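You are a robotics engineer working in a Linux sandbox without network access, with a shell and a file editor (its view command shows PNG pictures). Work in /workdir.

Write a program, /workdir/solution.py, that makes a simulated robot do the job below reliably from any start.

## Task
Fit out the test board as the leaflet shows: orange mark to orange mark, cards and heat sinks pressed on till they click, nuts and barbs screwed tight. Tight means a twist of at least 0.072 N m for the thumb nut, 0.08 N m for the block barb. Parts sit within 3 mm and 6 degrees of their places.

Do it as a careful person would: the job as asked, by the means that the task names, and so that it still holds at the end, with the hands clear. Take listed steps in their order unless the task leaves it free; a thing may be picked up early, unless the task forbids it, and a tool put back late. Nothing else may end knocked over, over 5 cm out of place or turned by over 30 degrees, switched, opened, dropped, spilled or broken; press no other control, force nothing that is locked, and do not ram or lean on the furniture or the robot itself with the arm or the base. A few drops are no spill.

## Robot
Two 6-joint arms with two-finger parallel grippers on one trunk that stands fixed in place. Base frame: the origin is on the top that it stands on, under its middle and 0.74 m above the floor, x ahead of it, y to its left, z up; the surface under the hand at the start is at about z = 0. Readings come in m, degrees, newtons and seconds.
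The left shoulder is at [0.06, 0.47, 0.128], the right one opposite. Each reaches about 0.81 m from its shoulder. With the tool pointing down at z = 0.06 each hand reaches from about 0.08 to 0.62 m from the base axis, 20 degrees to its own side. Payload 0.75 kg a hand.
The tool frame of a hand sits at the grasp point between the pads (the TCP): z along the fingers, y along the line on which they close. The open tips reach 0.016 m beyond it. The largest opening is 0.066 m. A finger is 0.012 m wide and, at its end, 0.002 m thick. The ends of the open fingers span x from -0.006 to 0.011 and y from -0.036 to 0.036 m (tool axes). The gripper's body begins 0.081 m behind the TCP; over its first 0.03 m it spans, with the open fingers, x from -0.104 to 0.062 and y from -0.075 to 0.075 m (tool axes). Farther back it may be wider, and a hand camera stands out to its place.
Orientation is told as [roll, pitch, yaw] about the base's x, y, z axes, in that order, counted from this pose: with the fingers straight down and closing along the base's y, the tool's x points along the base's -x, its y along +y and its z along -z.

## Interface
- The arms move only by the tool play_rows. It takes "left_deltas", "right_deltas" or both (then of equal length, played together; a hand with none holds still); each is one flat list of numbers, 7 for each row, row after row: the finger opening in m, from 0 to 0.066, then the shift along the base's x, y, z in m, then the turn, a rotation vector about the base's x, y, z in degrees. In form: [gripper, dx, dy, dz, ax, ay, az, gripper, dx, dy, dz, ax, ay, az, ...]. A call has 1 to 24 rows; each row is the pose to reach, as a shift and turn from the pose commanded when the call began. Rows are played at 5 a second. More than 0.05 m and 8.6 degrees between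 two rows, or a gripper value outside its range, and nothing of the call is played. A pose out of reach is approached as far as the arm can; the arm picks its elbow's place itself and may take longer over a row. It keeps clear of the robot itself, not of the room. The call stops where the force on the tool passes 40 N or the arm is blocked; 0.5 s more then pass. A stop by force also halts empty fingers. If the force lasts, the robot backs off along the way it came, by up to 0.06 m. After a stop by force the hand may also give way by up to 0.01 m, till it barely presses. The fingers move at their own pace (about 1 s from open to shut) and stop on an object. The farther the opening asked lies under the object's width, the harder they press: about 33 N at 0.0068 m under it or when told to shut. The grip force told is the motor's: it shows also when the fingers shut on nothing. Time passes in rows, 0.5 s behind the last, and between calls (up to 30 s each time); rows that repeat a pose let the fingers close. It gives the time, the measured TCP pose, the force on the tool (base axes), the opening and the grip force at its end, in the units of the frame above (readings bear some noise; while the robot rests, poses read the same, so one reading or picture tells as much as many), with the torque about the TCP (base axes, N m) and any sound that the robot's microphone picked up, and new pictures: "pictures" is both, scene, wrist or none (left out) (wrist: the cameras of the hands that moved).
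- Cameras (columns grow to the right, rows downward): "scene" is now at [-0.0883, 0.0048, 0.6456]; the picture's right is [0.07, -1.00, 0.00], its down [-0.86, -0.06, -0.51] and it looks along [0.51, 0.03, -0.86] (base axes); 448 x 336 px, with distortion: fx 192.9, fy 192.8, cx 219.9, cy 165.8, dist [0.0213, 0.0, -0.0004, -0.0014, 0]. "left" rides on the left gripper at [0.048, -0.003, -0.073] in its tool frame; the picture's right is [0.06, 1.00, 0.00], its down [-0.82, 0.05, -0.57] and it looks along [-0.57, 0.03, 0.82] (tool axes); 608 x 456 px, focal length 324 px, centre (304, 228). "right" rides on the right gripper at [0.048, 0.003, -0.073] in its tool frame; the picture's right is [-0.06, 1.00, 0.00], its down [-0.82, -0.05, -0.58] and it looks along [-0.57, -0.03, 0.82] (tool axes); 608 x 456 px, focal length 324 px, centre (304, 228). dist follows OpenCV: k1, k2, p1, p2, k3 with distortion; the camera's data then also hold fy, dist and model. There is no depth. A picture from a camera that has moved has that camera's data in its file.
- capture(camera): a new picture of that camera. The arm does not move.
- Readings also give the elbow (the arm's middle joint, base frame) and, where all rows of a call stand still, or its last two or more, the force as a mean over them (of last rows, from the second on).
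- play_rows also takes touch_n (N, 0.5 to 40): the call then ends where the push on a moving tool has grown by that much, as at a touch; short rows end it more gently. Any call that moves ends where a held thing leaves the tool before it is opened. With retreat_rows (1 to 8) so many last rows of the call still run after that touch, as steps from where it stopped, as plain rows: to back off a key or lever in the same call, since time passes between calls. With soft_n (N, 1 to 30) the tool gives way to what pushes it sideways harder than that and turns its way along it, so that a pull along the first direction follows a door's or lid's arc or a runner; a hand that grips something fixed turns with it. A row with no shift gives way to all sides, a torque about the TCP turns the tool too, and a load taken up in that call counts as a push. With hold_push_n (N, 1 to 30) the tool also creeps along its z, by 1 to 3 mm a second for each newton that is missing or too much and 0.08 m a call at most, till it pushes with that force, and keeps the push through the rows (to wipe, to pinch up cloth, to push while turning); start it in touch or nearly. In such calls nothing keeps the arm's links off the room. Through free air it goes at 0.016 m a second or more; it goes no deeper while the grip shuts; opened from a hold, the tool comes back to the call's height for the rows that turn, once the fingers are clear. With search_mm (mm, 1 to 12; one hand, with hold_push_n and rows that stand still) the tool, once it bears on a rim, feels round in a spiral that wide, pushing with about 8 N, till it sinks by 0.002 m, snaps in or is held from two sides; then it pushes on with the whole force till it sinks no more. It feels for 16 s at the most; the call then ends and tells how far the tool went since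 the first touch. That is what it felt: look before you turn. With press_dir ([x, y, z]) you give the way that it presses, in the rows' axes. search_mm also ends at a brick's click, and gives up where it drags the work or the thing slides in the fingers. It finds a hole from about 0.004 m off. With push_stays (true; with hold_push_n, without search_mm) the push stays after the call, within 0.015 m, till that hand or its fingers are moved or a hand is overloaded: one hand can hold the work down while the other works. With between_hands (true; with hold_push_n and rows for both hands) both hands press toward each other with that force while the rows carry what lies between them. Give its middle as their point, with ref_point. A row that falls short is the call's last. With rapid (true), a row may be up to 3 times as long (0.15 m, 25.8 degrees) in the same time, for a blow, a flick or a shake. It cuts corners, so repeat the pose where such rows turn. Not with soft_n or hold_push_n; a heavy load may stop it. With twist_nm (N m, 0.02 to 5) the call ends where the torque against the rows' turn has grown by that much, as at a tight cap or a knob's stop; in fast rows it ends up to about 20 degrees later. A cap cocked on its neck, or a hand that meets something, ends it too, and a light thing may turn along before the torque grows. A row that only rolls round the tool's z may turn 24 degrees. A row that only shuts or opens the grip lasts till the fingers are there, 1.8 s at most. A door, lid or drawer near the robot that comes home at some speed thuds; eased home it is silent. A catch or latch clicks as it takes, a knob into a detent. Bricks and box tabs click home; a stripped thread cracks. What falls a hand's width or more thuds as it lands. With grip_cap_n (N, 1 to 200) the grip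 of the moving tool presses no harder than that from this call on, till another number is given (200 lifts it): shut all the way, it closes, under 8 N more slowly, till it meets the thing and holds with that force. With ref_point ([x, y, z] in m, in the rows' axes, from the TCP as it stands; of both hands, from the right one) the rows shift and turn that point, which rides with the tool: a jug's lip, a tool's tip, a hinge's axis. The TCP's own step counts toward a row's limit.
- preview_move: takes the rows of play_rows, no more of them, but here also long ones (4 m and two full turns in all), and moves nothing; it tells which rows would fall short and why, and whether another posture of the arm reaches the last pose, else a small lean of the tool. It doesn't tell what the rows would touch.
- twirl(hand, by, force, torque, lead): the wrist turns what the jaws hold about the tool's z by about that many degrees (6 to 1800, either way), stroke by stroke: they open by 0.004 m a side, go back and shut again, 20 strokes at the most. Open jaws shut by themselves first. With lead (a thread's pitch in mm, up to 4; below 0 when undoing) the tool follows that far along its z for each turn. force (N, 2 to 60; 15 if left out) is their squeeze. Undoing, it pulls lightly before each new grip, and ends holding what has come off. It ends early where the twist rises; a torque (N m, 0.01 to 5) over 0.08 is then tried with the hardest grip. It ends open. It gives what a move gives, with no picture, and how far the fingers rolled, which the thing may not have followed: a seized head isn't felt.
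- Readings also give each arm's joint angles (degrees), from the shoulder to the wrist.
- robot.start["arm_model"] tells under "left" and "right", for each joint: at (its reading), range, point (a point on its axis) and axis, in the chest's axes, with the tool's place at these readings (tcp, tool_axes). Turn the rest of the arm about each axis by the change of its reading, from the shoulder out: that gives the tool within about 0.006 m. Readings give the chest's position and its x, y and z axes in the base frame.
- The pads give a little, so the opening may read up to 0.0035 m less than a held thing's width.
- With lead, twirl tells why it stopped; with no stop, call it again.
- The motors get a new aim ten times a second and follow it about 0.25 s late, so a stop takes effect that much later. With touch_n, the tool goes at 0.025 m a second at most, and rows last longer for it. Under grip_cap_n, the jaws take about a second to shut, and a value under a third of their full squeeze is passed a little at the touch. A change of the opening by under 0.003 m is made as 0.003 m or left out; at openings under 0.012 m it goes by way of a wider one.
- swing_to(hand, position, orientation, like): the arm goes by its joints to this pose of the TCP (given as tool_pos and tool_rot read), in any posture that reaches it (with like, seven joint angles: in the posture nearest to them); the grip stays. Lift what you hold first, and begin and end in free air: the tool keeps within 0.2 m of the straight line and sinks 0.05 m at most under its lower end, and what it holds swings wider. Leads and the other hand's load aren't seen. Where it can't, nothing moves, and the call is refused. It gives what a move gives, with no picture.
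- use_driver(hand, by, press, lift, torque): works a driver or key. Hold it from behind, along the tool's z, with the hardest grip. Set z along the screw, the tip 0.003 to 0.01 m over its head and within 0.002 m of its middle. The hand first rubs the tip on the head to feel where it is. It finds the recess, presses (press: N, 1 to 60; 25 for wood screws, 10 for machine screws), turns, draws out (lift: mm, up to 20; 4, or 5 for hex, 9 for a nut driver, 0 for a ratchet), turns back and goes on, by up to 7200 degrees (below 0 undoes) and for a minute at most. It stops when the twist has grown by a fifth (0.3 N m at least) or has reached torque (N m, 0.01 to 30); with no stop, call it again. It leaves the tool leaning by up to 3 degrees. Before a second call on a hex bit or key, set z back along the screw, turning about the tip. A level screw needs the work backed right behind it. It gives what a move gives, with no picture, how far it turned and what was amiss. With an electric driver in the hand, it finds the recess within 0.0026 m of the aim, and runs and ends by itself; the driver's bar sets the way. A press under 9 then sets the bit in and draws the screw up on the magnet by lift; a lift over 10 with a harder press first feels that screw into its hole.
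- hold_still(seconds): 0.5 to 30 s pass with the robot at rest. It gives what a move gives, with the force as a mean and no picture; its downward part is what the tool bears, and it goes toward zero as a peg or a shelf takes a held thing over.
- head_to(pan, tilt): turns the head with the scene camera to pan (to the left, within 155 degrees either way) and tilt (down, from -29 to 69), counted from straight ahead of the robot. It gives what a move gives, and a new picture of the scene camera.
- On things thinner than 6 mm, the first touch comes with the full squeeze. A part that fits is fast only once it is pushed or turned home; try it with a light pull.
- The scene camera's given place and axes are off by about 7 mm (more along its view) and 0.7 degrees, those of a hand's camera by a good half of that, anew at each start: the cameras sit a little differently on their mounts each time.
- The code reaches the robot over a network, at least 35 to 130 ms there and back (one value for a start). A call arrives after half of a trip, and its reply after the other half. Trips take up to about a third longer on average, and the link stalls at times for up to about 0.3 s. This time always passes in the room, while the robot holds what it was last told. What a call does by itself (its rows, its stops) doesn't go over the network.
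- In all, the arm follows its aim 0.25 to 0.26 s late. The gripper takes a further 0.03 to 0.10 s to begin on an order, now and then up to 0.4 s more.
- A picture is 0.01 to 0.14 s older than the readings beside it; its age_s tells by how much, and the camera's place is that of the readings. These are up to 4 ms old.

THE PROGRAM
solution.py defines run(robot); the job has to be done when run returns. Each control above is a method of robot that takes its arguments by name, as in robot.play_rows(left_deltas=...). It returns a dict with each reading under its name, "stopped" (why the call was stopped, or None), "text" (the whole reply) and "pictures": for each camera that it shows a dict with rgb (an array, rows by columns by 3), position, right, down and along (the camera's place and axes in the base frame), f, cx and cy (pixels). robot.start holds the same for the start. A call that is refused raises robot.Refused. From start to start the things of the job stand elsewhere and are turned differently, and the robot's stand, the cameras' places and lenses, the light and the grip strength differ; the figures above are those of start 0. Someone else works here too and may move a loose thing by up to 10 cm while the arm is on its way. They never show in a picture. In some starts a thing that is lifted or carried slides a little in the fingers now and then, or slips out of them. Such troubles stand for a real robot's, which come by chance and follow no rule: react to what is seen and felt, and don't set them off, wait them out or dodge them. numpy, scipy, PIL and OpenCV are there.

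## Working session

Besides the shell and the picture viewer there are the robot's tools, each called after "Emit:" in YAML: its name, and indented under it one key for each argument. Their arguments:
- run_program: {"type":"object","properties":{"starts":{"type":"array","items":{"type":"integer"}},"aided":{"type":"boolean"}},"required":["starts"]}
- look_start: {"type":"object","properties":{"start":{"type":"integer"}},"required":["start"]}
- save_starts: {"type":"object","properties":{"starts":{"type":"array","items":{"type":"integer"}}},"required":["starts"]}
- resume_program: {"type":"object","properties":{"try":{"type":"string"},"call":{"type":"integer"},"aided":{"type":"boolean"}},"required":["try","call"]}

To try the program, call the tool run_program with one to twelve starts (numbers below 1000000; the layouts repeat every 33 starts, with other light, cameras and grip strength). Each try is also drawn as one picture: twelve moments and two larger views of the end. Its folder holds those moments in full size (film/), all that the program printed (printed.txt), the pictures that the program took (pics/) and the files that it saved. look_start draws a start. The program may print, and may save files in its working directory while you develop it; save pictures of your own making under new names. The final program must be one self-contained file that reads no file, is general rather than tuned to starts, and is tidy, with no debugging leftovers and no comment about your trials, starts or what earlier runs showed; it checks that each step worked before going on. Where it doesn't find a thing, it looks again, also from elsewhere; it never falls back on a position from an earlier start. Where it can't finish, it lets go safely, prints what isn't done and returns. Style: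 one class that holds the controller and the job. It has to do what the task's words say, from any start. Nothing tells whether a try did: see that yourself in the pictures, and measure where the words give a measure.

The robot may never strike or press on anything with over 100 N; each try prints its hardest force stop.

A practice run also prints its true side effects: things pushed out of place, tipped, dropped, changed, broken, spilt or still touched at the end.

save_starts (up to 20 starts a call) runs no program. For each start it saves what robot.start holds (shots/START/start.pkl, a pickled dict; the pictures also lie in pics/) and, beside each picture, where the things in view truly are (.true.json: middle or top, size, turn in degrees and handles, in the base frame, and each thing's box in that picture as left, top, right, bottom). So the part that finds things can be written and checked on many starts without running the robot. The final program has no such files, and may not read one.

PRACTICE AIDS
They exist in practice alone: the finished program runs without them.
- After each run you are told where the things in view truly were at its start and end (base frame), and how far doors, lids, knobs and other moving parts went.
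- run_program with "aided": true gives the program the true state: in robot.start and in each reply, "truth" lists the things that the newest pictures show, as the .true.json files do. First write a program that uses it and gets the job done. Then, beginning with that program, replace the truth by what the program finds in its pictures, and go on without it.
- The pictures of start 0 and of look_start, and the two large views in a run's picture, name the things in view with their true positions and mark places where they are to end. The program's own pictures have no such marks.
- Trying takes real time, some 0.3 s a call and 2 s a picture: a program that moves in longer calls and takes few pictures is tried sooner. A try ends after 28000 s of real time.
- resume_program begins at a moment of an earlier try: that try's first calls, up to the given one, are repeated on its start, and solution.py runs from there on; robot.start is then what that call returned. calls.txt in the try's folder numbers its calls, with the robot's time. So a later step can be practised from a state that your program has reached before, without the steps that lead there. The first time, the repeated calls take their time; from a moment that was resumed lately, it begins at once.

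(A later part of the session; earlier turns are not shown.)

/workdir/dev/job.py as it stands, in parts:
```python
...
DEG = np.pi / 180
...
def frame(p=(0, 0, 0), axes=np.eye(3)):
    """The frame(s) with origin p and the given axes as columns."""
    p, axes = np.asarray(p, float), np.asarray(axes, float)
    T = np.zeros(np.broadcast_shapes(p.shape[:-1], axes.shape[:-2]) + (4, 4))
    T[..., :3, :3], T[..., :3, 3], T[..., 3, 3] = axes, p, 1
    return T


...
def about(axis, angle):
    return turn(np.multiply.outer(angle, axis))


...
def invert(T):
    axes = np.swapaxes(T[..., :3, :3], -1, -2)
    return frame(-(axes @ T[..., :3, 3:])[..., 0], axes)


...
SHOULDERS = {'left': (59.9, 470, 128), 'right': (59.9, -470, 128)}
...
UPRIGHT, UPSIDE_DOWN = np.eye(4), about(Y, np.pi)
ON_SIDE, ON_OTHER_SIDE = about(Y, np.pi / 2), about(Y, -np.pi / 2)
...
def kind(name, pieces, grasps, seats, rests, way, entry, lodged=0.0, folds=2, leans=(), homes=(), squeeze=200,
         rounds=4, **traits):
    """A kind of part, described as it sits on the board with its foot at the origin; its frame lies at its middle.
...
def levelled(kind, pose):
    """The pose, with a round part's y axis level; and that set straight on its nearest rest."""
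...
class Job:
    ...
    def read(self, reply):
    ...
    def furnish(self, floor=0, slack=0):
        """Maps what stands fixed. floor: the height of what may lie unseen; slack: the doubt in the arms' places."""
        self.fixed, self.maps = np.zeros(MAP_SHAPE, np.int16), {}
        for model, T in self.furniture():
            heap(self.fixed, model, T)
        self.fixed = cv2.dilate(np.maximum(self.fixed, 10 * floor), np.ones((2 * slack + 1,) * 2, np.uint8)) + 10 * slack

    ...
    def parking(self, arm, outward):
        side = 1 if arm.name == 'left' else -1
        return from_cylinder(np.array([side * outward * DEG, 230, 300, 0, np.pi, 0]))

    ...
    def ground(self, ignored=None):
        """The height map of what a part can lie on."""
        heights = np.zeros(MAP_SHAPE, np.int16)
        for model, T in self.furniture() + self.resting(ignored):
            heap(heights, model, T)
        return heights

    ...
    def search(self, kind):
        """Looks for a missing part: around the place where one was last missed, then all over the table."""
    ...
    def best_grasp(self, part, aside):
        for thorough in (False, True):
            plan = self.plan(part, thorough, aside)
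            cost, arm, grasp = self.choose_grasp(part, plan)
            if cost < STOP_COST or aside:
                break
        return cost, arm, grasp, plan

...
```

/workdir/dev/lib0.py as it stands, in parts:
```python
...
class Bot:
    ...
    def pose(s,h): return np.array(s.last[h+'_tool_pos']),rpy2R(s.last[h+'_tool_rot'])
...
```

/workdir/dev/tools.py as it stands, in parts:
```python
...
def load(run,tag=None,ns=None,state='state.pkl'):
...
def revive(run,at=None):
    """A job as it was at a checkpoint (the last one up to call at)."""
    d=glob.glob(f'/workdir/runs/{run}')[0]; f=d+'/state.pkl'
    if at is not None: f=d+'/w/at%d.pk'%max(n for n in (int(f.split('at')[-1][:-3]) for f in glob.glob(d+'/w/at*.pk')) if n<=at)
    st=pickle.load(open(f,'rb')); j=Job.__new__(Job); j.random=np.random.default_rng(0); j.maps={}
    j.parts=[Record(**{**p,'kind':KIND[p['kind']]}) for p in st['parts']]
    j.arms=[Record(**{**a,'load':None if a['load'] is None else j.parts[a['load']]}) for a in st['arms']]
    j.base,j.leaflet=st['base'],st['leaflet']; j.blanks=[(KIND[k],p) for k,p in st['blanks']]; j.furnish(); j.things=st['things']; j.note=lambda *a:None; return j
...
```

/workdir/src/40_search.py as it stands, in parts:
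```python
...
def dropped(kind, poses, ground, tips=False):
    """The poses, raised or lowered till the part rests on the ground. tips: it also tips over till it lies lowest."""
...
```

```bash
cd /workdir && cat > dev/lay.py <<'E'
from tools import *
import json
def layout(n):
    t=json.load(open(f'/workdir/shots/{n}/pics/000_scene.true.json')); t=t if isinstance(t,list) else t['things']
    st=[np.array(x['centre'])*1000 for x in t if x['name']=='memory stick']
    return t,st
def pose_of(t,shift):
    k=KIND[t['name']]; c=np.array(t['centre'])*1000+shift; yaw=t['yaw']*DEG
    if k.name=='processor': return frame(c)@about(Z,yaw+np.pi/2)
    if k.folds: return frame(c)@about(Z,yaw+np.pi/2)@(ON_SIDE if t['tilt']>60 else UPRIGHT)
    return frame(c)@about(Z,yaw+np.pi/2)@(about(X,np.pi/2)@about(Z,np.pi/2) if t['tilt']>60 else UPRIGHT)
def job_for(n):
    t,st=layout(n); j=revive('027_start2',200); 
    dx=st[0][0]+8; dy=max(s[1] for s in st)-283; base=frame((-dx,-dy,0))
    for a in j.arms: a.errors=np.zeros(23); a.shoulder=base@frame(SHOULDERS[a.name]); a.q=j.parking(a,25)
    j.base=base; j.furnish(); sh=base[:3,3]
    j.parts=[Record(kind=KIND[x['name']],pose=pose_of(x,sh),seat=None,failures=0) for x in t if x['name'] in KIND and x['name'] not in('graphics card','memory stick')]
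    return j
if __name__=='__main__':
  for n in range(33):
    j=job_for(n); out=[]
    for p in j.parts:
        c=j.best_grasp(p,False)[0]
        if c>=(3 if p.pose[2,2]>0.9 else 6): out.append('%s%s %s %.1f'%(p.kind.name.split()[0 if 'sink' in p.kind.name else -1],'' if p.pose[2,2]>.9 else '(lying)',(invert(j.base)@p.pose)[:2,3].round().astype(int),c))
    print(n,j.base[:2,3].round(),'; '.join(out),flush=True)
E
cd dev && python3 lay.py
```

```text
0 [-303.  -25.] nut(lying) [193  47] 6.0; nut [136 -98] 4.5; nut [  68 -311] 4.8; nut [  69 -225] 4.7; barb(lying) [ 564 -176] inf
1 [-303.  -25.] narrow(lying) [120  72] inf; nut(lying) [481 -68] inf; nut [  36 -138] 5.1; barb(lying) [145 -54] inf; barb(lying) [ 378 -144] inf
2 [-303. -125.] processor [ 274 -123] inf; square [ 60 333] inf; nut [ 266 -199] 4.9; nut [152 -18] 4.7; nut [ 198 -285] 7.5; barb(lying) [470 -63] inf
3 [-253.  -25.] spring(lying) [ 339 -122] inf; narrow(lying) [ 78 125] 14.2; long [ 37 264] inf; nut [ 91 -67] 4.9; nut [ 141 -336] 4.5; nut [  38 -172] 5.0; barb(lying) [  41 -126] inf; barb(lying) [65 70] inf
4 [-303.  -25.] narrow(lying) [245 508] 13.8; square [105 261] 5.1; nut [ 163 -104] 4.5; nut [144  30] 4.6; barb(lying) [ 425 -132] inf
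5 [-303.   25.] long [ 75 126] inf; nut [  76 -296] 4.6; barb(lying) [ 451 -235] inf; barb(lying) [ 116 -191] inf
6 [-303.  -25.] narrow(lying) [106 108] 19.0; nut(lying) [ 355 -128] 9.6; nut [120 -40] 4.7; barb(lying) [ 365 -194] inf
7 [-253.  -25.] spring [  25 -341] inf; long [ 36 261] inf; nut [ 61 -47] 5.1; nut [  45 -193] 4.9
8 [-253.  -75.] narrow(lying) [ 99 143] 10.6; nut [ 76 -63] 5.0; barb(lying) [71 62] inf
9 [-253.   25.] spring [ 326 -154] inf; narrow(lying) [ 70 312] inf; square [210 417] 5.0; nut [  24 -287] 5.0; nut [ 128 -125] 4.5; barb(lying) [ 260 -315] 10.6
10 [-303.  -75.] processor [ 242 -125] inf; nut [161   4] 4.6; nut [ 130 -181] 4.6; barb(lying) [144  79] inf
11 [-303.  -25.] narrow(lying) [ 94 260] inf; barb(lying) [ 483 -327] 9.9
12 [-303.  -25.] narrow(lying) [215 524] 6.1; nut [133  61] 4.6; barb(lying) [161 -63] inf; barb(lying) [ 166 -311] inf
13 [-303.  -25.] spring [109 -38] 4.8; long [491 154] inf; square [ 28 234] inf; nut [179  22] 4.5
14 [-303.  -25.] spring [ 67 -40] 5.1; spring [  57 -116] 5.0; narrow(lying) [144 284] 6.3; nut [ 127 -114] 4.6; nut [  43 -214] 4.8
15 [-303.  -25.] spring [ 115 -370] inf; narrow(lying) [196 416] inf; barb(lying) [  27 -102] inf
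16 [-303.  -25.] spring(lying) [ 305 -338] inf; nut [  62 -156] 4.8; nut [121  17] 4.8; nut [126 -53] 4.7
17 [-303.  -25.] narrow(lying) [189 384] inf; nut [135 -84] 4.6
18 [-303.  -75.] processor [ 317 -145] inf; narrow(lying) [330 562] 11.7; square [ 38 190] 6.2; nut [155  74] 4.5; nut [160   6] 4.6; nut [183 -49] 4.6; barb(lying) [138 -40] inf
19 [-303.  -25.] nut [130  29] 4.7; barb(lying) [  97 -153] inf
20 [-303.  -25.] spring [78 34] 5.1; narrow(lying) [221 440] inf; long [ 96 309] inf; nut [166  -9] 4.6; nut [  82 -163] 4.7; barb(lying) [ 86 -71] inf; barb(lying) [ 404 -170] inf
21 [-303.  -25.] spring [ 382 -104] 5.2; narrow(lying) [398 510] 11.2; square [101 168] 5.0; nut [130  40] 4.7; barb(lying) [148 -13] inf
22 [-303.  -75.] processor [ 255 -178] inf; spring [  13 -177] 5.3; narrow(lying) [588 338] inf; nut [119 155] 4.5; nut [158 -76] 4.6; barb(lying) [ 369 -267] inf
23 [-303. -225.] block [485 -74] inf; nut [158  93] 4.5; nut [447  16] 4.4; barb(lying) [404 -39] inf
24 [-253.  -75.] nut [100 146] 4.6; nut [  21 -110] 5.3; barb(lying) [ 99 -28] inf
25 [-303. -125.] nut [155  90] 4.5; nut [408 -71] 4.5; nut [ 264 -157] 6.3; nut [505  -7] 4.5; barb(lying) [165 168] inf; barb(lying) [ 160 -184] 9.8
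26 [-303. -225.] narrow(lying) [587 491] inf; square [131 596] 5.0; nut(lying) [199 -54] inf; nut(lying) [193 110] inf; barb(lying) [151 -50] inf
27 [-253.   25.] narrow(lying) [ 87 339] 11.6; nut [107   2] 4.9; nut [ 56 -75] 5.1; nut [  92 -158] 4.6; barb(lying) [ 134 -252] inf
28 [-253.   25.] spring(lying) [ 331 -176] inf; long [504 225] inf; square [ 84 308] 5.2; nut [105  13] 4.9; barb(lying) [ 392 -197] inf
29 [-253.  -75.] spring(lying) [362 -79] inf; spring [94  9] 4.9; narrow(lying) [ 38 121] inf; barb(lying) [ 88 -93] inf
30 [-253.   25.] narrow(lying) [226 344] 9.6; nut [117  65] 4.7; nut [  87 -205] 4.6; nut [ 138 -377] inf; nut [ 152 -164] 4.5; barb(lying) [ 111 -293] inf; barb(lying) [  12 -290] inf
31 [-253.   25.] spring(lying) [146 -68] inf; spring(lying) [ 245 -173] inf; spring [ 94 -93] 4.8; narrow(lying) [ 24 343] inf; square [ 31 273] 6.8; nut [ 131 -207] 4.4; nut [445  62] 3.0; nut [124  89] 4.6; nut [  88 -182] 4.6; barb(lying) [  84 -294] inf; barb(lying) [ 438 -156] inf
32 [-303.  -25.] narrow(lying) [159 310] 18.3; nut [139 -32] 4.6; nut [ 59 -84] 5.0; barb(lying) [478 -20] inf; barb(lying) [ 195 -145] inf
```

```bash
cd /workdir && grep -n "def dropped" -A22 src/40_search.py; cd dev && PYTHONPATH=. python3 - <<'E'
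s=open('lay.py').read()
s=s.replace("    return j\nif","""    for p in j.parts:
        if p.kind.name!='processor': p.pose=dropped(p.kind,levelled(p.kind,p.pose)[1][None],j.ground(p))[0]
    return j
if""").replace("if c>=(3 if p.pose[2,2]>0.9 else 6)","if c>=(6 if p.pose[2,2]>0.9 else 9)")
open('lay.py','w').write(s)
E
python3 lay.py
```

```text
194:def dropped(kind, poses, ground, tips=False):
195-    """The poses, raised or lowered till the part rests on the ground. tips: it also tips over till it lies lowest."""
196-    poses, points = poses.copy(), np.float32(kind.outline[::len(kind.outline) // 100 + 1])
197-    ground = cv2.erode(ground, np.ones((5, 5), np.uint8))
198-    for part in np.array_split(poses, len(poses) // 2000 + 1):
199-        places = carry(np.float32(part), points)
200-        under = height_at(ground, places)
201-        lifts, rows = np.float32(under - places[..., 2]), np.flatnonzero(tips & (np.ptp(under, axis=1) > 2))
202-        levers = np.float32(places[rows, :, :2] - part[rows, None, :2, 3]).transpose(0, 2, 1)
203-        for size in (0.16, 0.08, 0.08, 0.04, 0.02) * bool(len(rows)):
204-            slopes = np.float32(size * grid((0, -1, 1), (0, -1, 1)))
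205-            trials = lifts[rows, None] - slopes @ levers
206-            best = trials.max(2).argmin(1)
207-            lifts[rows] = trials[np.arange(len(rows)), best]
208-            part[rows] = nudged(part[rows], slopes[best] @ [(0, 0, 0, 0, -1, 0), (0, 0, 0, 1, 0, 0)])
209-        part[:, 2, 3] += lifts.max(1)
210-    return poses
211-
212-
213-def poses_around(kind, place, reach):
214-    steps = grid(*[np.arange(-20, 21, 2.5)] * 2, [0])
215-    spots = frame(np.r_[place, 0] + steps[length(steps) < reach])
216-    return (spots[:, None] @ np.vstack(list(orientations(kind)))).reshape(-1, 4, 4)
0 [-303.  -25.] barb(lying) [ 564 -176] 12.9
1 [-303.  -25.] narrow(lying) [120  72] inf; nut(lying) [481 -68] inf; barb(lying) [145 -54] 12.9; barb(lying) [ 378 -144] 15.0
2 [-303. -125.] processor [ 274 -123] inf; square [ 60 333] inf; nut [ 198 -285] 7.5; barb(lying) [470 -63] 13.0
3 [-253.  -25.] spring(lying) [ 339 -122] inf; narrow(lying) [ 78 125] 14.2; long [ 37 264] inf; barb(lying) [  41 -126] 18.8; barb(lying) [65 70] inf
4 [-303.  -25.] narrow(lying) [245 508] 13.8; barb(lying) [ 425 -132] 10.6
5 [-303.   25.] long [ 75 126] inf; barb(lying) [ 451 -235] 10.8; barb(lying) [ 116 -191] 11.0
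6 [-303.  -25.] narrow(lying) [106 108] 19.0
7 [-253.  -25.] spring [  25 -341] inf; long [ 36 261] inf
8 [-253.  -75.] narrow(lying) [ 99 143] 10.6; barb(lying) [71 62] 10.7
9 [-253.   25.] spring [ 326 -154] inf; narrow(lying) [ 70 312] inf
10 [-303.  -75.] processor [ 242 -125] inf; barb(lying) [144  79] inf
11 [-303.  -25.] narrow(lying) [ 94 260] inf; barb(lying) [ 483 -327] 10.0; barb(lying) [ 370 -119] 11.2
12 [-303.  -25.] barb(lying) [161 -63] 10.3; barb(lying) [ 166 -311] 11.3
13 [-303.  -25.] long [491 154] inf; square [ 28 234] inf
14 [-303.  -25.] barb(lying) [ 405 -139] 10.0
15 [-303.  -25.] spring [ 115 -370] inf; narrow(lying) [196 416] inf; barb(lying) [  27 -102] inf; barb(lying) [ 128 -229] 10.3
16 [-303.  -25.] spring(lying) [ 305 -338] inf; barb(lying) [ 355 -317] 10.4
17 [-303.  -25.] narrow(lying) [189 384] inf
18 [-303.  -75.] processor [ 317 -145] inf; narrow(lying) [330 562] 11.7; square [ 38 190] 6.2; barb(lying) [138 -40] inf
19 [-303.  -25.] barb(lying) [  97 -153] 13.0
20 [-303.  -25.] narrow(lying) [221 440] inf; long [ 96 309] inf; barb(lying) [ 86 -71] 12.1; barb(lying) [ 404 -170] 13.0
21 [-303.  -25.] spring [ 382 -104] inf; narrow(lying) [398 510] 11.2; barb(lying) [148 -13] 13.0
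22 [-303.  -75.] processor [ 255 -178] inf; barb(lying) [ 369 -267] 11.0
23 [-303. -225.] block [485 -74] inf; barb(lying) [404 -39] 12.8
24 [-253.  -75.] barb(lying) [ 99 -28] inf
25 [-303. -125.] nut [ 264 -157] 7.7; barb(lying) [165 168] 13.0; barb(lying) [ 160 -184] 9.8
26 [-303. -225.] nut(lying) [199 -54] 10.7; nut(lying) [193 110] 11.5; barb(lying) [151 -50] 20.0
27 [-253.   25.] narrow(lying) [ 87 339] 11.6; barb(lying) [ 238 -171] 10.2; barb(lying) [ 134 -252] 12.5
28 [-253.   25.] spring(lying) [ 331 -176] inf; long [504 225] inf; barb(lying) [ 392 -197] 10.9
29 [-253.  -75.] spring(lying) [362 -79] inf; narrow(lying) [ 38 121] inf; barb(lying) [ 88 -93] inf
30 [-253.   25.] narrow(lying) [226 344] 9.6; nut [ 138 -377] inf; barb(lying) [ 111 -293] 13.4; barb(lying) [  12 -290] inf
31 [-253.   25.] spring(lying) [146 -68] inf; spring(lying) [ 245 -173] inf; narrow(lying) [ 24 343] inf; square [ 31 273] 6.8; barb(lying) [  84 -294] inf; barb(lying) [ 438 -156] 11.1
32 [-303.  -25.] narrow(lying) [159 310] 18.3; barb(lying) [478 -20] 11.0; barb(lying) [ 195 -145] 11.2
```

```bash
cd /workdir && cat dev/lg.sh; awk '/===== thumb nut/{f=1} f' runs/027_start11/out.txt | grep -v 'other\|arrived\|settled\|closed\|saved' | cut -c1-190 | head -70
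```

```text
#!/bin/bash
# lg.sh run [extra exclusion regex]
grep -v -E "^saved|stops so far: [0-9]+, the hardest at [0-9]+ N  $|stray \[${2:+|$2}" /workdir/runs/$1/out.txt | sed -e 's/; the commanded pose.*//' -e "s/stray change.*//" -e "s/{'stopped.*//" -e 's/-0\.0\b/0/g' -e 's/\b0\.0\b/0/g' -e 's/  */ /g' | cut -c1-230
===== thumb nut t 819.6
     search thumb nut [0. 0. 0.]
 606 doubtful False thumb nut at [ 93.  118.8  36.3] up [-1.   -0.02 -0.05] true [-109.   58.    8.] yaw 81.0 tilt 90 0.39 0.42 0.21
 610 doubtful False thumb nut at [133.7  28.   36.1] up [-0.99  0.16 -0.02] true [-109.   58.    8.] yaw 81.0 tilt 90 0.37 0.50 0.24
 614 doubtful False thumb nut at [112.4 119.3  33.8] up [-0.99 -0.09 -0.1 ] true [-109.   58.    8.] yaw 81.0 tilt 90 0.50 0.42 0.22
 619 doubtful False thumb nut at [-72.9 -94.9  42.9] up [ 0.94 -0.27 -0.21] true [-109.   58.    8.] yaw 81.0 tilt 90 0.33 0.34 0.25
 624 doubtful False mounting spring at [-77.  118.5  24.6] up [ 0.02 -0.16  0.99] true [-44.  39.  39.] yaw 7.0 tilt 0 0.57 0.56 0.28
 628 doubtful False mounting spring at [-42.5 -24.5  16.4] up [ 0.99 -0.05  0.1 ] true [-45. -39.  39.] yaw -97.0 tilt 0 0.44 0.39 0.27
 632 doubtful False thumb nut at [36.7 68.8 23.7] up [ 0.95  0.31 -0.04]  0.45 0.42 0.28
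 637 doubtful False mounting spring at [ -72.7 -122.3   19. ] up [-0.98 -0.01  0.22] true [-45. -39.  39.] yaw -97.0 tilt 0 0.47 0.48 0.25
 641 doubtful False thumb nut at [ 56.2 -72.5  32.9] up [-0.99 -0.07  0.08] true [  32. -259.   12.] yaw 27.0 tilt 0 0.35 0.37 0.31
 645 doubtful False mounting spring at [-16.  -65.4  21.5] up [-0.27 -0.19 -0.94] true [-45. -39.  39.] yaw -97.0 tilt 0 0.36 0.32 0.23
 650 doubtful False mounting spring at [-38.3  74.3  31.4] up [-0.1  -0.11  0.99] true [-44.  39.  39.] yaw 7.0 tilt 0 0.32 0.36 0.23
 655 doubtful False mounting spring at [ 59.4 -26.9  23.6] up [-0.02 -0.02  1.  ] true [ 44. -39.  39.] yaw 175.0 tilt 0 0.40 0.42 0.24
 659 doubtful False thumb nut at [ 62.3 -56.2  22.3] up [-1.   -0.04 -0.06] true [  32. -259.   12.] yaw 27.0 tilt 0 0.24 0.32 0.21
 664 doubtful False mounting spring at [ 68.3 101.5  37.9] up [ 0.25 -0.14  0.96] true [43. 40. 39.] yaw 86.0 tilt 0 0.37 0.39 0.28
 668 doubtful False mounting spring at [106.7  74.3  22.3] up [ 0.99 -0.11  0.09] true [43. 40. 39.] yaw 86.0 tilt 0 0.36 0.33 0.31
 672 doubtful False mounting spring at [107.4  10.3  24.5] up [-0.11  0.09  0.99] true [43. 40. 39.] yaw 86.0 tilt 0 0.43 0.58 0.34
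 676 doubtful False mounting spring at [ 71.6 100.4  18.9] up [0.96 0.23 0.13] true [43. 40. 39.] yaw 86.0 tilt 0 0.41 0.40 0.25
 680 doubtful False thumb nut at [140.4  31.2  27.4] up [ 0.91  0.16 -0.38] true [  32. -259.   12.] yaw 27.0 tilt 0 0.45 0.47 0.25
 685 doubtful False thumb nut at [ 59.5 -72.3  20.7] up [-0.98  0.2  -0.  ]  0.33 0.31 0.32
 735 doubtful False thumb nut at [ 154.1 -132.1   12.8] up [-1.    0.02 -0.09] true [  92. -300.    8.] yaw 116.0 tilt 0 0.47 0.49 0.22
 735 doubtful False thumb nut at [-357.5 -414.5   11.9] up [-0.98  0.01 -0.18] true [  92. -300.    8.] yaw 116.0 tilt 0 0.04 0.04 0.04
 739 doubtful True block barb at [  67.1 -144.6   11.2] up [-0.93 -0.04 -0.36] true [  67. -144.   12.] yaw -52.0 tilt 114 0.46 0.44 0.87
 743 doubtful False mounting spring at [  64.1 -156.9    6. ] up [ 0.17 -0.06  0.98] true [ 44. -39.  39.] yaw 175.0 tilt 0 0.42 0.41 0.30
 743 doubtful False thumb nut at [-355.8  348.8    5.7] up [-0.99  0.11 -0.06] true [-109.   58.    8.] yaw 81.0 tilt 90 0.04 0.04 0.04
 747 doubtful True block barb at [ 180.6 -352.6    9.7] up [-1. -0.  0.] true [ 180. -352.   10.] yaw 154.0 tilt 90 0.39 0.42 0.72
 751 doubtful False thumb nut at [-356.2  233.5    8.6] up [-0.98  0.16 -0.11] true [  32. -259.   12.] yaw 27.0 tilt 0 0.33 0.33 0.12
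 755 doubtful False mounting spring at [ 125.4 -438.     5.6] up [-0.95 -0.3  -0.11]  0.40 0.43 0.26
 759 doubtful False thumb nut at [ -70.7 -277.3   17.4] up [-1.   -0.02 -0.09] true [ -48. -288.   12.] yaw -1.0 tilt 0 0.38 0.37 0.30
 763 doubtful False mounting spring at [ -65.6 -326.8   16.7] up [-0.96 -0.2   0.19] true [-45. -39.  39.] yaw -97.0 tilt 0 0.35 0.40 0.46
 818 doubtful False thumb nut at [-110.2   61.3    9.1] up [-1.    0.08  0.06] true [-109.   58.    8.] yaw 81.0 tilt 90 0.61 0.58 0.28
 822 doubtful False thumb nut at [-83.3 301.4  26. ] up [-0.98  0.1  -0.17]  0.38 0.39 0.20
 826 doubtful False mounting spring at [-78.1 119.3  21.7] up [0.04 0.06 1.  ] true [-44.  39.  39.] yaw 7.0 tilt 0 0.49 0.46 0.24
 831 doubtful False mounting spring at [-39.7 -25.5  22.3] up [-0.03  0.07  1.  ] true [-45. -39.  39.] yaw -97.0 tilt 0 0.48 0.46 0.27
 836 doubtful False thumb nut at [ -81.  -116.6   23.8] up [-0.99 -0.07 -0.15] true [ -48. -288.   12.] yaw -1.0 tilt 0 0.43 0.46 0.22
 840 doubtful False mounting spring at [ 57.4 -27.4  16.5] up [0.99 0.07 0.1 ] true [ 44. -39.  39.] yaw 175.0 tilt 0 0.42 0.41 0.27
 844 doubtful False thumb nut at [-85.3 -74.3  31.5] up [ 0.97  0.21 -0.08] true [-109.   58.    8.] yaw 81.0 tilt 90 0.34 0.37 0.23
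 849 doubtful False thumb nut at [116.5  29.6  21.6] up [-0.95 -0.18 -0.24]  0.37 0.37 0.26
Traceback (most recent call last):
  File "/workdir/dev/x_base.py", line 84, in job
    try: s.add(kind)
         ~~~~~^^^^^^
  File "/workdir/dev/x_base.py", line 74, in add
    def add(s,kind): s.t_add=s.t; print('=====',kind.name,'t',s.t); s.mark(); return super().add(kind)
                                                                                     ~~~~~~~~~~~^^^^^^
  File "/workdir/dev/job.py", line 2332, in add
    self.goes_through(self.search, kind)
    ~~~~~~~~~~~~~~~~~^^^^^^^^^^^^^^^^^^^
  File "/workdir/dev/job.py", line 2313, in goes_through
    step(*arguments)
    ~~~~^^^^^^^^^^^^
  File "/workdir/dev/x_base.py", line 76, in search
    def search(s,kind): print('     search',kind.name,s.missed_at.round()); return super().search(kind)
                                                                                   ~~~~~~~~~~~~~~^^^^^^
  File "/workdir/dev/job.py", line 1759, in search
    self.take_stock([], region, bare_board)
    ~~~~~~~~~~~~~~~^^^^^^^^^^^^^^^^^^^^^^^^
  File "/workdir/dev/job.py", line 1744, in take_stock
    real = self.examine(part, self.nearest_arms(place)) and self.is_new(part, [])
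           ~~~~~~~~~~~~^^^^^^^^^^^^^^^^^^^^^^^^^^^^^^^^
  File "/workdir/dev/job.py", line 1729, in examine
    return self.locate(part, self.look_closely(part, arms, near))
                             ~~~~~~~~~~~~~~~~~^^^^^^^^^^^^^^^^^^
  File "/workdir/dev/job.py", line 1668, in look_closely
    views += filter(None, [self.visit(arm, q[best])])
                           ~~~~~~~~~~^^^^^^^^^^^^^^
  File "/workdir/dev/job.py", line 1493, in visit
    return self.look(arm) if self.reaches(arm, q) else None
           ~~~~~~~~~^^^^^
```

```bash
cd /workdir && awk '/===== thumb nut/{f=1} f' runs/027_start6/out.txt | grep -v 'other\|arrived\|settled\|closed\|saved\|regrip\|spiral' | cut -c1-170 | head -90
```

```text
===== thumb nut t 923.3
     search thumb nut [0. 0. 0.]
 679 doubtful True thumb nut at [  52.4 -153.2    8.9] up [-1. -0. -0.] true [  52. -153.    8.] yaw -173.0 tilt 90 0.70 0.98 0.37
 684 doubtful False thumb nut at [137.3  25.9  32.7] up [ 0.87 -0.17 -0.46] true [170.  41.   8.] yaw -74.0 tilt 0 0.45 0.50 0.26
 688 doubtful False thumb nut at [ 94.2 125.8  38.5] up [0.99 0.04 0.14] true [170.  41.   8.] yaw -74.0 tilt 0 0.41 0.39 0.23
 693 doubtful False thumb nut at [-73.4 -96.8  37. ] up [-0.99  0.09  0.05] true [-183.  -65.    8.] yaw -128.0 tilt 0 0.46 0.48 0.32
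 698 doubtful False mounting spring at [-1.8 92.5 21.3] up [0.98 0.12 0.16] true [-44.  41.  39.] yaw -105.0 tilt 0 0.47 0.46 0.33
 702 doubtful False mounting spring at [ 60.2 -28.1  24. ] up [-0.1   0.06  0.99] true [ 44. -39.  39.] yaw -41.0 tilt 0 0.31 0.27 0.23
 706 doubtful False mounting spring at [-83.2 117.2  19. ] up [ 0.97 -0.03 -0.24] true [-44.  41.  39.] yaw -105.0 tilt 0 0.55 0.58 0.29
 711 doubtful False mounting spring at [-19.9 -55.9  19.3] up [-0.99  0.14  0.02] true [-45. -40.  39.] yaw -49.0 tilt 0 0.39 0.41 0.24
 716 doubtful False mounting spring at [36.  68.7 22.2] up [-1.    0.07 -0.03] true [44. 40. 39.] yaw -81.0 tilt 0 0.52 0.46 0.25
 721 doubtful False thumb nut at [-31.3 -31.4  45.5] up [ 0.96  0.08 -0.27] true [  52. -153.    8.] yaw -173.0 tilt 90 0.53 0.45 0.20
 726 doubtful False mounting spring at [70.3 99.1 17.6] up [ 1.   -0.04 -0.06] true [44. 40. 39.] yaw -81.0 tilt 0 0.51 0.45 0.22
 730 doubtful False mounting spring at [111.7  70.1  17.4] up [-0.94 -0.07 -0.35] true [44. 40. 39.] yaw -81.0 tilt 0 0.48 0.42 0.38
 734 doubtful False thumb nut at [108.2   0.6  23.4] up [-1.   -0.01 -0.01] true [170.  41.   8.] yaw -74.0 tilt 0 0.50 0.41 0.25
 739 examined 0.69 [0.0 0.0 -0.5 | 0.0 0.0 0.0] 0.01 right 14 thumb nut at [-119.8 -257.4    8. ] up [0. 0. 1.] true [-120. -257.    8.] yaw 47.0 tilt 0 0.64 1.22 0.37
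     take thumb nut right 14 lean 0 w 17.6 fits True
 742 stand-off [0.2 0.5 -0.1 | 0.5 2.6 0.2] 0.59  
 749 grip [0.3 0.0 0.4 | 0.0 2.2 0.1] 0.57 [0.2 0.0 0.0 | 0.0 2.4 0.1] False  
 751 grip [-0.3 -0.0 -0.1 | -0.0 -0.5 0.1] 0.50 [-0.1 0.0 -0.1 | 0.0 1.9 0.2] False  
 753 grip [-0.1 0.0 -0.0 | 0.2 -0.3 0.1] 0.51 [-0.1 0.0 -0.1 | 0.2 1.6 0.2] False  
 757 aimed [0.5 0.8 8.5 | 0.1 0.8 0.3]  
 758 dipped [0.5 -0.5 4.8 | -0.6 1.2 0.3] [-5.4 -7.6  3.6]  
 762 lodged 4.34  
 764 grip [-0.3 -0.0 -0.1 | -1.5 -2.3 0.0] 0.42 [-0.4 -0.0 -0.2 | -1.3 -0.7 0.2] False  
 766 grip [-0.0 -0.1 0.1 | -1.2 0.4 0.1] 0.45 [-0.5 -0.1 -0.2 | -2.5 -0.2 0.3] False  
 770 aimed [0.3 1.1 9.4 | 0.4 -0.1 1.2]  
 771 dipped [0.5 0.4 7.3 | 0.2 0.0 1.1] [-2.9 -4.8  5.3]  
 775 lodged 4.94  
 777 grip [-0.3 -0.0 -0.2 | -1.3 -0.0 -0.0] 0.44 [-0.8 -0.1 -0.3 | -3.8 -0.3 0.3] False  
 779 grip [-0.0 0.0 0.0 | -0.7 -0.7 0.1] 0.43 [-0.8 -0.1 -0.3 | -4.5 -1.0 0.4] False  
 781 aimed [0.1 0.0 11.1 | 0.1 -0.3 -0.7]  
 782 dipped [0.3 -0.7 6.4 | -0.3 0.0 -0.4] [-5.4 -5.5  5.5]  
 786 lodged 5.79  
 788 grip [0.3 0.1 0.2 | 1.6 1.8 -0.1] 0.40 [-0.5 -0.0 -0.1 | -3.0 0.8 0.3] False  
 790 grip [0.0 -0.0 0.0 | 0.7 0.3 0.0] 0.43 [-0.5 -0.0 -0.1 | -2.2 1.1 0.4] False  
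 794 aimed [0.6 0.1 9.4 | 0.7 0.4 0.5]  
 795 dipped [0.8 0.4 9.1 | 0.8 0.4 0.5] [-3.5 -4.5  7.7]  
 799 lodged 6.24  
 801 grip [0.2 0.1 0.1 | 0.3 0.7 -0.1] 0.49 [-0.3 0.0 0.0 | -1.9 1.9 0.3] False  
 803 grip [-0.0 0.0 -0.0 | -0.0 -0.1 -0.1] 0.46 [-0.3 0.0 0.0 | -1.9 1.7 0.2] False  
 807 aimed [-0.1 0.2 11.1 | -0.4 0.2 2.4]  
 808 dipped [1.0 0.1 6.4 | -0.7 0.5 2.2] [-0.8 -3.2  8.2]  
 812 lodged 5.79  
 814 grip [0.5 0.0 0.3 | 0.7 0.7 0.0] 0.49 [0.2 0.1 0.3 | -1.2 2.5 0.3] False  
 816 grip [0.0 -0.0 0.0 | 0.2 0.1 -0.0] 0.48 [0.2 0.0 0.3 | -1.0 2.5 0.3] False  
 817 aimed [0.1 0.2 11.1 | -0.0 -0.4 0.6]  
 818 dipped [-0.7 0.1 6.9 | -0.3 -0.2 0.6] [ 1.3  1.4 12.3]  
 822 lodged 6.48  
 824 grip [0.4 0.0 0.3 | 0.0 -0.1 0.2] 0.41 [0.7 0.1 0.6 | -1.0 2.4 0.5] False  
Setback: the thumb nut does not go in.
 829 grip [-0.0 -0.0 0.0 | 0.2 -0.1 -0.0] 0.43 [0.6 0.0 0.6 | -0.9 2.3 0.4] False  
 831 grip [0.0 -0.1 0.0 | 0.3 0.1 0.2] 0.41 [0.6 -0.0 0.6 | -0.6 2.4 0.6] False  
 833 aimed [0.8 0.3 10.8 | -0.1 0.1 0.6]  
 834 dipped [1.0 -0.2 7.3 | -0.5 0.4 0.5] [-5.2 -9.2  5.2]  
 838 lodged 6.90  
 840 grip [-0.1 0.0 3.9 | 0.4 2.0 -0.0] 0.47 [0.5 -0.0 4.5 | -0.2 4.3 0.6] False  
 842 grip [-0.1 -0.1 -0.0 | -0.2 -0.4 0.2] 0.46 [0.4 -0.1 4.5 | -0.4 4.0 0.7] False  
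 844 aimed [0.5 0.1 9.2 | -0.3 0.4 1.7]  
 845 dipped [0.0 -0.1 5.9 | -0.5 0.6 1.8] [-6.2 -8.   5.4]  
 849 lodged 5.55  
 851 grip [-0.2 -0.0 -0.0 | 0.4 -3.0 -0.1] 0.46 [0.2 -0.1 4.4 | 0.0 0.9 0.7] False  
 853 grip [0.0 0.1 0.1 | -0.3 -0.0 0.1] 0.43 [0.2 0.0 4.5 | -0.3 0.9 0.8] False  
 855 aimed [0.1 -0.0 10.0 | -0.2 0.2 0.8]  
 856 dipped [0.9 -0.8 5.1 | -0.4 0.4 0.6] [-2.4 -3.6  5.7]  
 860 lodged 4.71  
 863 stroke True 284.54 3.55 [ 0.1 -0.   0. ] [-4.1 -6.2  4.4] 16.00 3.01  
 871 stroke True 299.70 2.96 [-0.1  0.   0. ] [1.1 0.8 5. ] 17.20 -2.77  
 876 stroke True 299.75 2.38 [0.  0.1 0. ] [0.3 0.7 2.4] 16.40 -2.51  
 881 stroke True 299.69 1.80 [ 0.  -0.1  0. ] [-0.9 -1.2  0.3] 17.20 -3.25  
 886 stroke True 299.42 1.22 [-0.1  0.   0. ] [2.7 3.8 0.2] 16.40 -3.68  
 892 stroke True 299.83 0.63 [-0.1  0.   0. ] [2.4 3.6 0.6] 17.20 -6.01  
 898 stroke True 299.34 0.05 [-0.1  0.1  0. ] [ 0.3  0.5 -0.7] 16.40 -3.81  
     903 play_rows stopped in row 9 (right hand): the torque grew by the amount asked; the commanded pose is now the measured one | stopped: stopped in row 9 (right hand)
 903 stroke False 163.43 -0.27 [ 0.2 -0.1 -0. ] [-3.  -6.2 -0.7] 16.40 -4.27  
Traceback (most recent call last):
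  File "/workdir/dev/x_base.py", line 84, in job
    try: s.add(kind)
         ~~~~~^^^^^^
  File "/workdir/dev/x_base.py", line 74, in add
    def add(s,kind): s.t_add=s.t; print('=====',kind.name,'t',s.t); s.mark(); return super().add(kind)
                                                                                     ~~~~~~~~~~~^^^^^^
  File "/workdir/dev/job.py", line 2336, in add
    part.failures += not self.goes_through(self.deal_with, part, kind)
                         ~~~~~~~~~~~~~~~~~^^^^^^^^^^^^^^^^^^^^^^^^^^^^
  File "/workdir/dev/job.py", line 2313, in goes_through
    step(*arguments)
    ~~~~^^^^^^^^^^^^
  File "/workdir/dev/job.py", line 2324, in deal_with
    if not self.advance(part, part.kind is not kind):
```

```bash
cd /workdir && python3 - <<'E'
import re,glob
for d in sorted(glob.glob('runs/027_*')):
    kind=None; out={}
    for l in open(d+'/out.txt'):
        if l.startswith('====='): kind=l[6:].split(' t ')[0]; out.setdefault(kind,[]).append('|')
        m=re.search(r'lodged ([-\d.]+)',l)
        if m: out[kind].append('%.1f'%float(m.group(1)))
        m=re.search(r'verified .*proud ([-\d.]+)',l)
        if m: out[kind].append('(v%.1f)'%float(m.group(1)))
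        if 'tighten' in l: out[kind].append('T' if 'tighten False' in l else 't')
        if ' stroke ' in l: out[kind].append('s')
        if ' take ' in l: out[kind].append('G')
    print(d[9:]); print('   '+'\n   '.join(k[:6]+' '+' '.join(v).replace('s s','ss').replace('s s','ss') for k,v in out.items() if k in('thumb nut','block barb')))
    print('   '+'; '.join(k[:4]+' '+' '.join(v) for k,v in out.items() if k not in('thumb nut','block barb')))
E
```

```text
start11
   thumb  |
   proc | G -0.2 (v0.9); long | G 1.6 (v1.1); squa | G 1.5 (v0.7); narr | G G G G 2.0 (v0.8); wate | G 0.3 (v0.6); moun | G G 0.7 (v0.2) | G 0.9 (v0.6) | G 0.5 (v0.3) | G G 0.8 (v0.4)
start14
   thumb  | G 4.2 ssssssss T (v0.3) | G 4.8 4.6 ssssssss T (v1.6) | G G 4.2 ssssssss T (v0.7) | G G 4.2 ssssssss T (v-0.1)
   block  | G G 4.3 ssss T (v-0.2) | G G G 4.2 ssss T (v-0.2)
   proc | G -0.1 (v0.0); long | G 2.6 (v0.7); squa | G 2.6 (v0.2); narr | G G G G G G 2.4 (v0.5); wate | G 0.5 (v0.8); moun | G G 0.3 (v0.1) | G 0.9 (v0.2) | G -0.2 (v0.3) | G G 0.8 (v0.9); memo | G 5.0 (v0.2) | G 5.2 (v1.4) | G 7.6 (v0.5) | G 6.8 (v0.2); grap |
start2
   thumb  | G 4.0 ssssssss T (v0.3) | G G G 4.3 ssssssss T (v0.7) | G G 4.4 4.0 ssssssss T (v0.6) | G G G 4.2 ssssssss T (v-0.2)
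   block  | G G G G 4.5 ssss T (v0.1) | G G G 4.2 ssss T (v-0.1)
   proc | G -0.2 (v0.2); long | G 2.1 (v1.0); squa |; narr | G G G 2.5 (v0.5); wate | G 0.1 (v0.5); moun | G 0.7 (v0.6) | G 0.5 (v0.6) | G 0.1 (v0.5) | G 0.4 (v0.1); memo | G 5.3 (v0.2) | G 5.0 (v1.0) | G 6.1 (v1.2) | G 5.2 (v0.9); grap | G G G 2.7 (v2.3)
start20
   
   proc | G G -0.2 (v0.5); long |; squa | G 1.7 (v0.5); narr | G G G G G 1.9 (v0.7); wate | G 0.9 (v0.7); moun | G G
start23
   thumb  | G 4.2 ssssssss T (v0.5) | G G G 4.2 ssssssss t s T (v0.1) | G G 4.1 ssssssss T (v0.6) | G G G G G 4.3 sssssssss T (v0.7)
   block  | G G 4.3 ssss T (v-0.2) | G G 3.7 ssss T (v-0.4)
   proc | G G G 0.1 -0.1 (v0.3); long | G 2.5 (v0.8); squa | G 1.6 (v0.7); narr |; wate | G G G 1.7 (v0.4); moun | G 0.2 (v0.3) | G 0.4 (v0.6) | G -0.3 (v0.5) | G -0.4 (v0.3); memo | G 4.4 (v0.1) | G 5.9 (v1.6) | G 4.3 (v1.2) | G 4.0 (v0.6); grap | G G G 2.2 (v3.4)
start5
   thumb  | G 4.2 ssssssss T (v0.3) | G 4.2 ssssssss T (v0.4) | G 4.0 ssssssss T (v1.6) | G G 4.1 ssssssss T (v0.9)
   block  | G G 3.9 ssss T (v-0.4) | G G G 3.4 ssss T (v-0.4)
   proc | G -0.2 (v0.7); long |; squa | G 2.1 (v0.6); narr |; wate | G 0.2 (v0.6); moun | G 0.1 (v0.5) | G -0.1 (v0.5) | G 0.0 (v0.4) | G -0.5 (v0.2); memo | G 5.9 (v2.5) | G 5.6 (v0.4) | G G G 5.7 (v1.1) | G G 5.8 (v1.2); grap | G G 0.8 (v1.9)
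start6
   thumb  | G 4.3 4.9 5.8 6.2 5.8 6.5 6.9 5.5 4.7 ssssssss
   proc | G -0.5 (v0.1); long | G G 2.0 (v2.0) (v0.8); squa | G 2.0 (v0.6); narr | G G G G G G G G 2.3 (v0.5); wate | G 0.4 (v0.2); moun | G 0.2 (v0.3) | G -0.1 (v0.7) | G -0.1 (v0.3) | G 0.4 (v0.3)
start8
   
   proc | G -0.1 -0.2 (v0.5); long | G 2.4 (v1.9) (v0.5); squa | G G 1.2 (v0.5); narr | G; wate | G 0.3 (v0.5); moun | G 0.0 (v0.2) | G 0.3 (v0.8) |
```

```bash
cd /workdir && X='other|arrived|settled|closed|regrip|spiral|doubtful False'; echo 6; dev/lg.sh 027_start6 "$X" | awk '/===== long/{f=1} /===== square/{f=0} f' | head -40 | cut -c1-170; echo 23;  dev/lg.sh 027_start23 "$X" | awk '/===== proc/{f=1} /===== long/{f=0} f' | cut -c1-170; dev/lg.sh 027_start23 "$X" | grep -B6 -A3 'passed its limit' | cut -c1-170
```

```text
6
===== long heat sink t 273.9
 180 examined 0.38 [0 0 -0.3 | 0 0 0] 0.02 left 0 long heat sink at [ -6.4 408.9 6.6] up [-0.01 -0. 1. ] true [ -7. 418. 7.] yaw 3.0 tilt 0 0.88
 take long heat sink left 0 lean 0 w 22 fits True
 183 stand-off [0.6 0.2 0.1 | 0 -0.5 -0.1] 0.29 
 185 play_rows stopped in row 4 (left hand): the force on the tool passed its limit at 51 N (the readings are from after the stop)
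Setback: stopped in row 4 (left hand): the force on the tool passed its limit at 51 N (the readings are from after the stop)
 195 examined 0.37 [0 0 0 | 0 0 0] 0.43 left 0 long heat sink at [ -6. 416.7 4.8] up [-0.01 0.01 1. ] true [ -6. 418. 7.] yaw 3.0 tilt 0 0.81
 take long heat sink left 0 lean 1 w 22 fits True
 198 stand-off [0.4 0.3 0.2 | 0.6 -0.1 -0.2] 0.28 
 204 grip [-0.3 -0.2 -0.8 | 2.2 -2.3 0.1] 0.32 [-0.9 -0.2 -1.3 | 2.2 -2.4 0.1] False 
 206 grip [0.1 0.1 -0.1 | -1.4 -0.2 -0.3] 0.34 [-0.8 -0.1 -1.4 | 0.8 -2.5 -0.1] False 
 208 grip [0 -0.1 -1.6 | -1.8 1.7 -0.3] 0.42 [-0.8 -0.2 -3.0 | -1.0 -0.8 -0.4] False 
 212 aimed [0.5 -1.1 11.2 | -0.2 0.1 0] 
 213 dipped [-0.3 0.1 3.2 | 0.5 0.6 0] [-4.3 6.4 3.6] 
 214 lowered [-0.2 0.2 2.3 | 0.5 0.6 0] [-0.5 1.3 10.5] 
 215 grip [0 0 0 | -0.5 -0.1 0.1] 0.45 [-0.8 -0.2 -3.0 | -1.5 -0.9 -0.3] False 
 215 lodged 2.02 
 216 press 8 [-1.6 2.6 9.3] -0.27 False 
 217 press 12 [ 0.8 -0.4 14.9] -0.37 False 
 218 press 16 [-0.6 0.3 14.7] -0.37 False 
 219 press 20 [-4.3 4.3 14.7] -0.44 False 
 220 press 24 [ 1.1 -1.3 19.4] -0.44 False 
 221 press 28 [-1.6 1.2 19.1] -0.41 False 
 222 press 32 [ 0.5 -0.3 23.2] -0.48 False 
 232 verified [0.3 -0.2 1.8 | -0.1 1.1 0] 0.50 proud 2.05 long heat sink at [92.3 44.8 24.8] up [-0.02 -0. 1. ] true [92. 45. 25.] yaw -90.0 tilt 0 
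 238 press 8 [ 1.6 -3.1 12.4] -0.20 False 
 239 press 12 [ 0.8 -1.8 12. ] -0.17 False 
 240 press 16 [ 1.7 -2.2 16.4] -0.22 False 
 241 press 20 [ 1.4 -3. 16.4] -0.32 False 
 242 press 24 [ 1.6 -2.8 18.8] -0.26 False 
 243 press 28 [-2.3 1.1 18.8] -0.26 False 
 244 press 32 [ 2.7 -4.6 22.2] -0.61 False 
 245 play_rows heard: snap 
 245 press 36 [ 2. -4.4 23.8] -1.52 True 
 252 verified [-0.1 0 0.6 | 0 -1.1 0] 0.52 proud 0.81 long heat sink at [91.9 45. 23.6] up [ 0.02 -0. 1. ] true [92. 45. 23.] yaw -90.0 tilt 0 
23
===== processor t 163.3
 105 examined 0.72 [0 0 0 | 0 0 0] 0.18 left 0 processor at [ -14.2 -255.8 10.1] up [0.18 0.01 0.98] true [ -14. -256. 10.] yaw -2.0 tilt 11 1.23
 take processor left 0 lean 10 w 32.2 fits True
 108 stand-off [-0.1 -0.1 0.4 | -0.2 -0.7 -0.1] 0.80 
 115 play_rows stopped in row 6 (left hand): the held thing left the tool
Setback: stopped in row 6 (left hand): the held thing left the tool
 124 examined 0.75 [0 0 0 | 0 0 0] 0.40 left 1 processor at [ -11.3 -254.2 10.4] up [ 0.19 -0.01 0.98] true [ -11. -254. 11.] yaw -8.0 tilt 11 1.27
 take processor left 1 lean 11 w 32.2 fits True
 127 stand-off [1.0 -1.2 0.4 | 0.3 0.2 -0.2] 0.83 
Setback: the fingers missed the processor.
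 145 examined 0.71 [0 0 0 | 0 0 0] 0.63 left 0 processor at [ -10.2 -254.8 10.4] up [0.19 0.01 0.98] true [ -10. -255. 11.] yaw -8.0 tilt 11 1.19
 take processor left 0 lean 11 w 32.2 fits True
 148 stand-off [0 -0.1 0.3 | -0.4 -0.8 -0.2] 0.79 
 160 grip [-0.4 0.2 0 | -0.3 -0.1 -0.2] 0.70 [0.3 0.2 -0.8 | -0.3 1.1 -0.2] False 
 164 grip [-0.1 -0.3 0 | -1.9 -0.9 -0.1] 0.56 [0.2 -0.1 -0.8 | -2.2 0.2 -0.3] True 
 167 grip [0 0.1 -0.1 | 0.6 0.1 0.2] 0.56 [0.2 0 -0.9 | -1.6 0.3 -0.1] True 
 169 aimed [0.5 -0.2 5.8 | -0.8 -0.3 -0.1] 
 170 dipped [-0.6 -0.5 0.3 | -0.2 0.3 0.1] [-2. 1.4 7.8] 
 172 lodged 0.05 
 175 grip [-0.1 0 0 | -0.2 -0.9 0] 0.57 [0.1 0 -0.9 | -1.9 -0.6 -0.2] True 
 178 grip [0 0 0 | 0 0.1 0] 0.57 [0.1 0 -0.9 | -1.9 -0.5 -0.1] True 
 179 aimed [0.3 -0.3 4.7 | -0.2 -0.2 -0.1] 
 180 dipped [-0.6 -0.2 0.2 | 0.3 0.3 -0.1] [-3. 2.3 7.6] 
 181 lodged -0.14 
 191 verified [0.2 -0.2 0 | 0.6 0.2 -0.1] 0.75 proud 0.30 processor at [ 0.2 -0.2 19.9] up [-0. 0.01 1. ] true [ 0. 0. 20.] yaw -90.0 tilt 0 
1097 stroke True 299.38 2.40 [0.1 0.1 0. ] [ 1.3 -4.2 -0.7] 16.20 1.04 
1103 stroke True 299.71 1.82 [-0.1 -0.1 0.1] [-1.5 0.6 -0.2] 17.20 0.86 
1109 stroke True 298.80 1.24 [-0. 0.1 0. ] [ 0.9 -2.6 -0.7] 16.20 0.19 
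1114 stroke True 299.68 0.65 [ 0.1 0.1 -0. ] [ 0.4 -1.7 -1.2] 17.20 0.04 
1120 stroke True 299.32 0.07 [-0.1 -0.1 0. ] [-1.3 1. -0.7] 16.30 -2.12 
1127 stroke True 298.32 -0.51 [ 0.1 -0.1 0.1] [ 7.7 -8.6 -4. ] 13.80 0.78 
 1129 play_rows stopped in row 9 (left hand): the force on the tool passed its limit at 56 N (the readings are from after the stop)
 1135 play_rows stopped in row 6 (left hand): the torque grew by the amount asked
1135 stroke False 81.33 -0.67 [-0.1 -0.1 -0. ] [0. 3.5 0.3] 15.50 -1.14 
 1142 play_rows stopped in row 3 (left hand): the torque grew by the amount asked
--
1353 press 8 [-7.8 4.2 15.9] -0.20 False 
1354 press 12 [-5.5 3.2 16.9] -0.30 False 
1355 press 16 [-5.1 1.4 14.8] -1.41 False 
1356 press 20 [ 0.2 0.3 15.7] -1.59 False 
 1357 play_rows heard: snap 
1357 press 24 [-0.8 -1.2 13.6] -4.18 True 
 1363 play_rows stopped in row 4 (right hand): the force on the tool passed its limit at 46 N (the readings are from after the stop)
1371 verified [0.4 0.3 -0.1 | -0.1 -0.1 -0.2] 0.69 proud 0.09 memory stick at [ 0.4 78.3 34.7] up [ 0. -0. 1.] true [ -8. 251. 22.] yaw -90.0 tilt 0 
===== memory stick t 2084.5
1375 examined 0.61 [0 0 0 | 0 0 0] 0.02 left 0 memory stick at [ -7.8 253.9 22.4] up [0. 0.15 0.99] true [ -8. 251. 22.] yaw -90.0 tilt 0 1.12
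```

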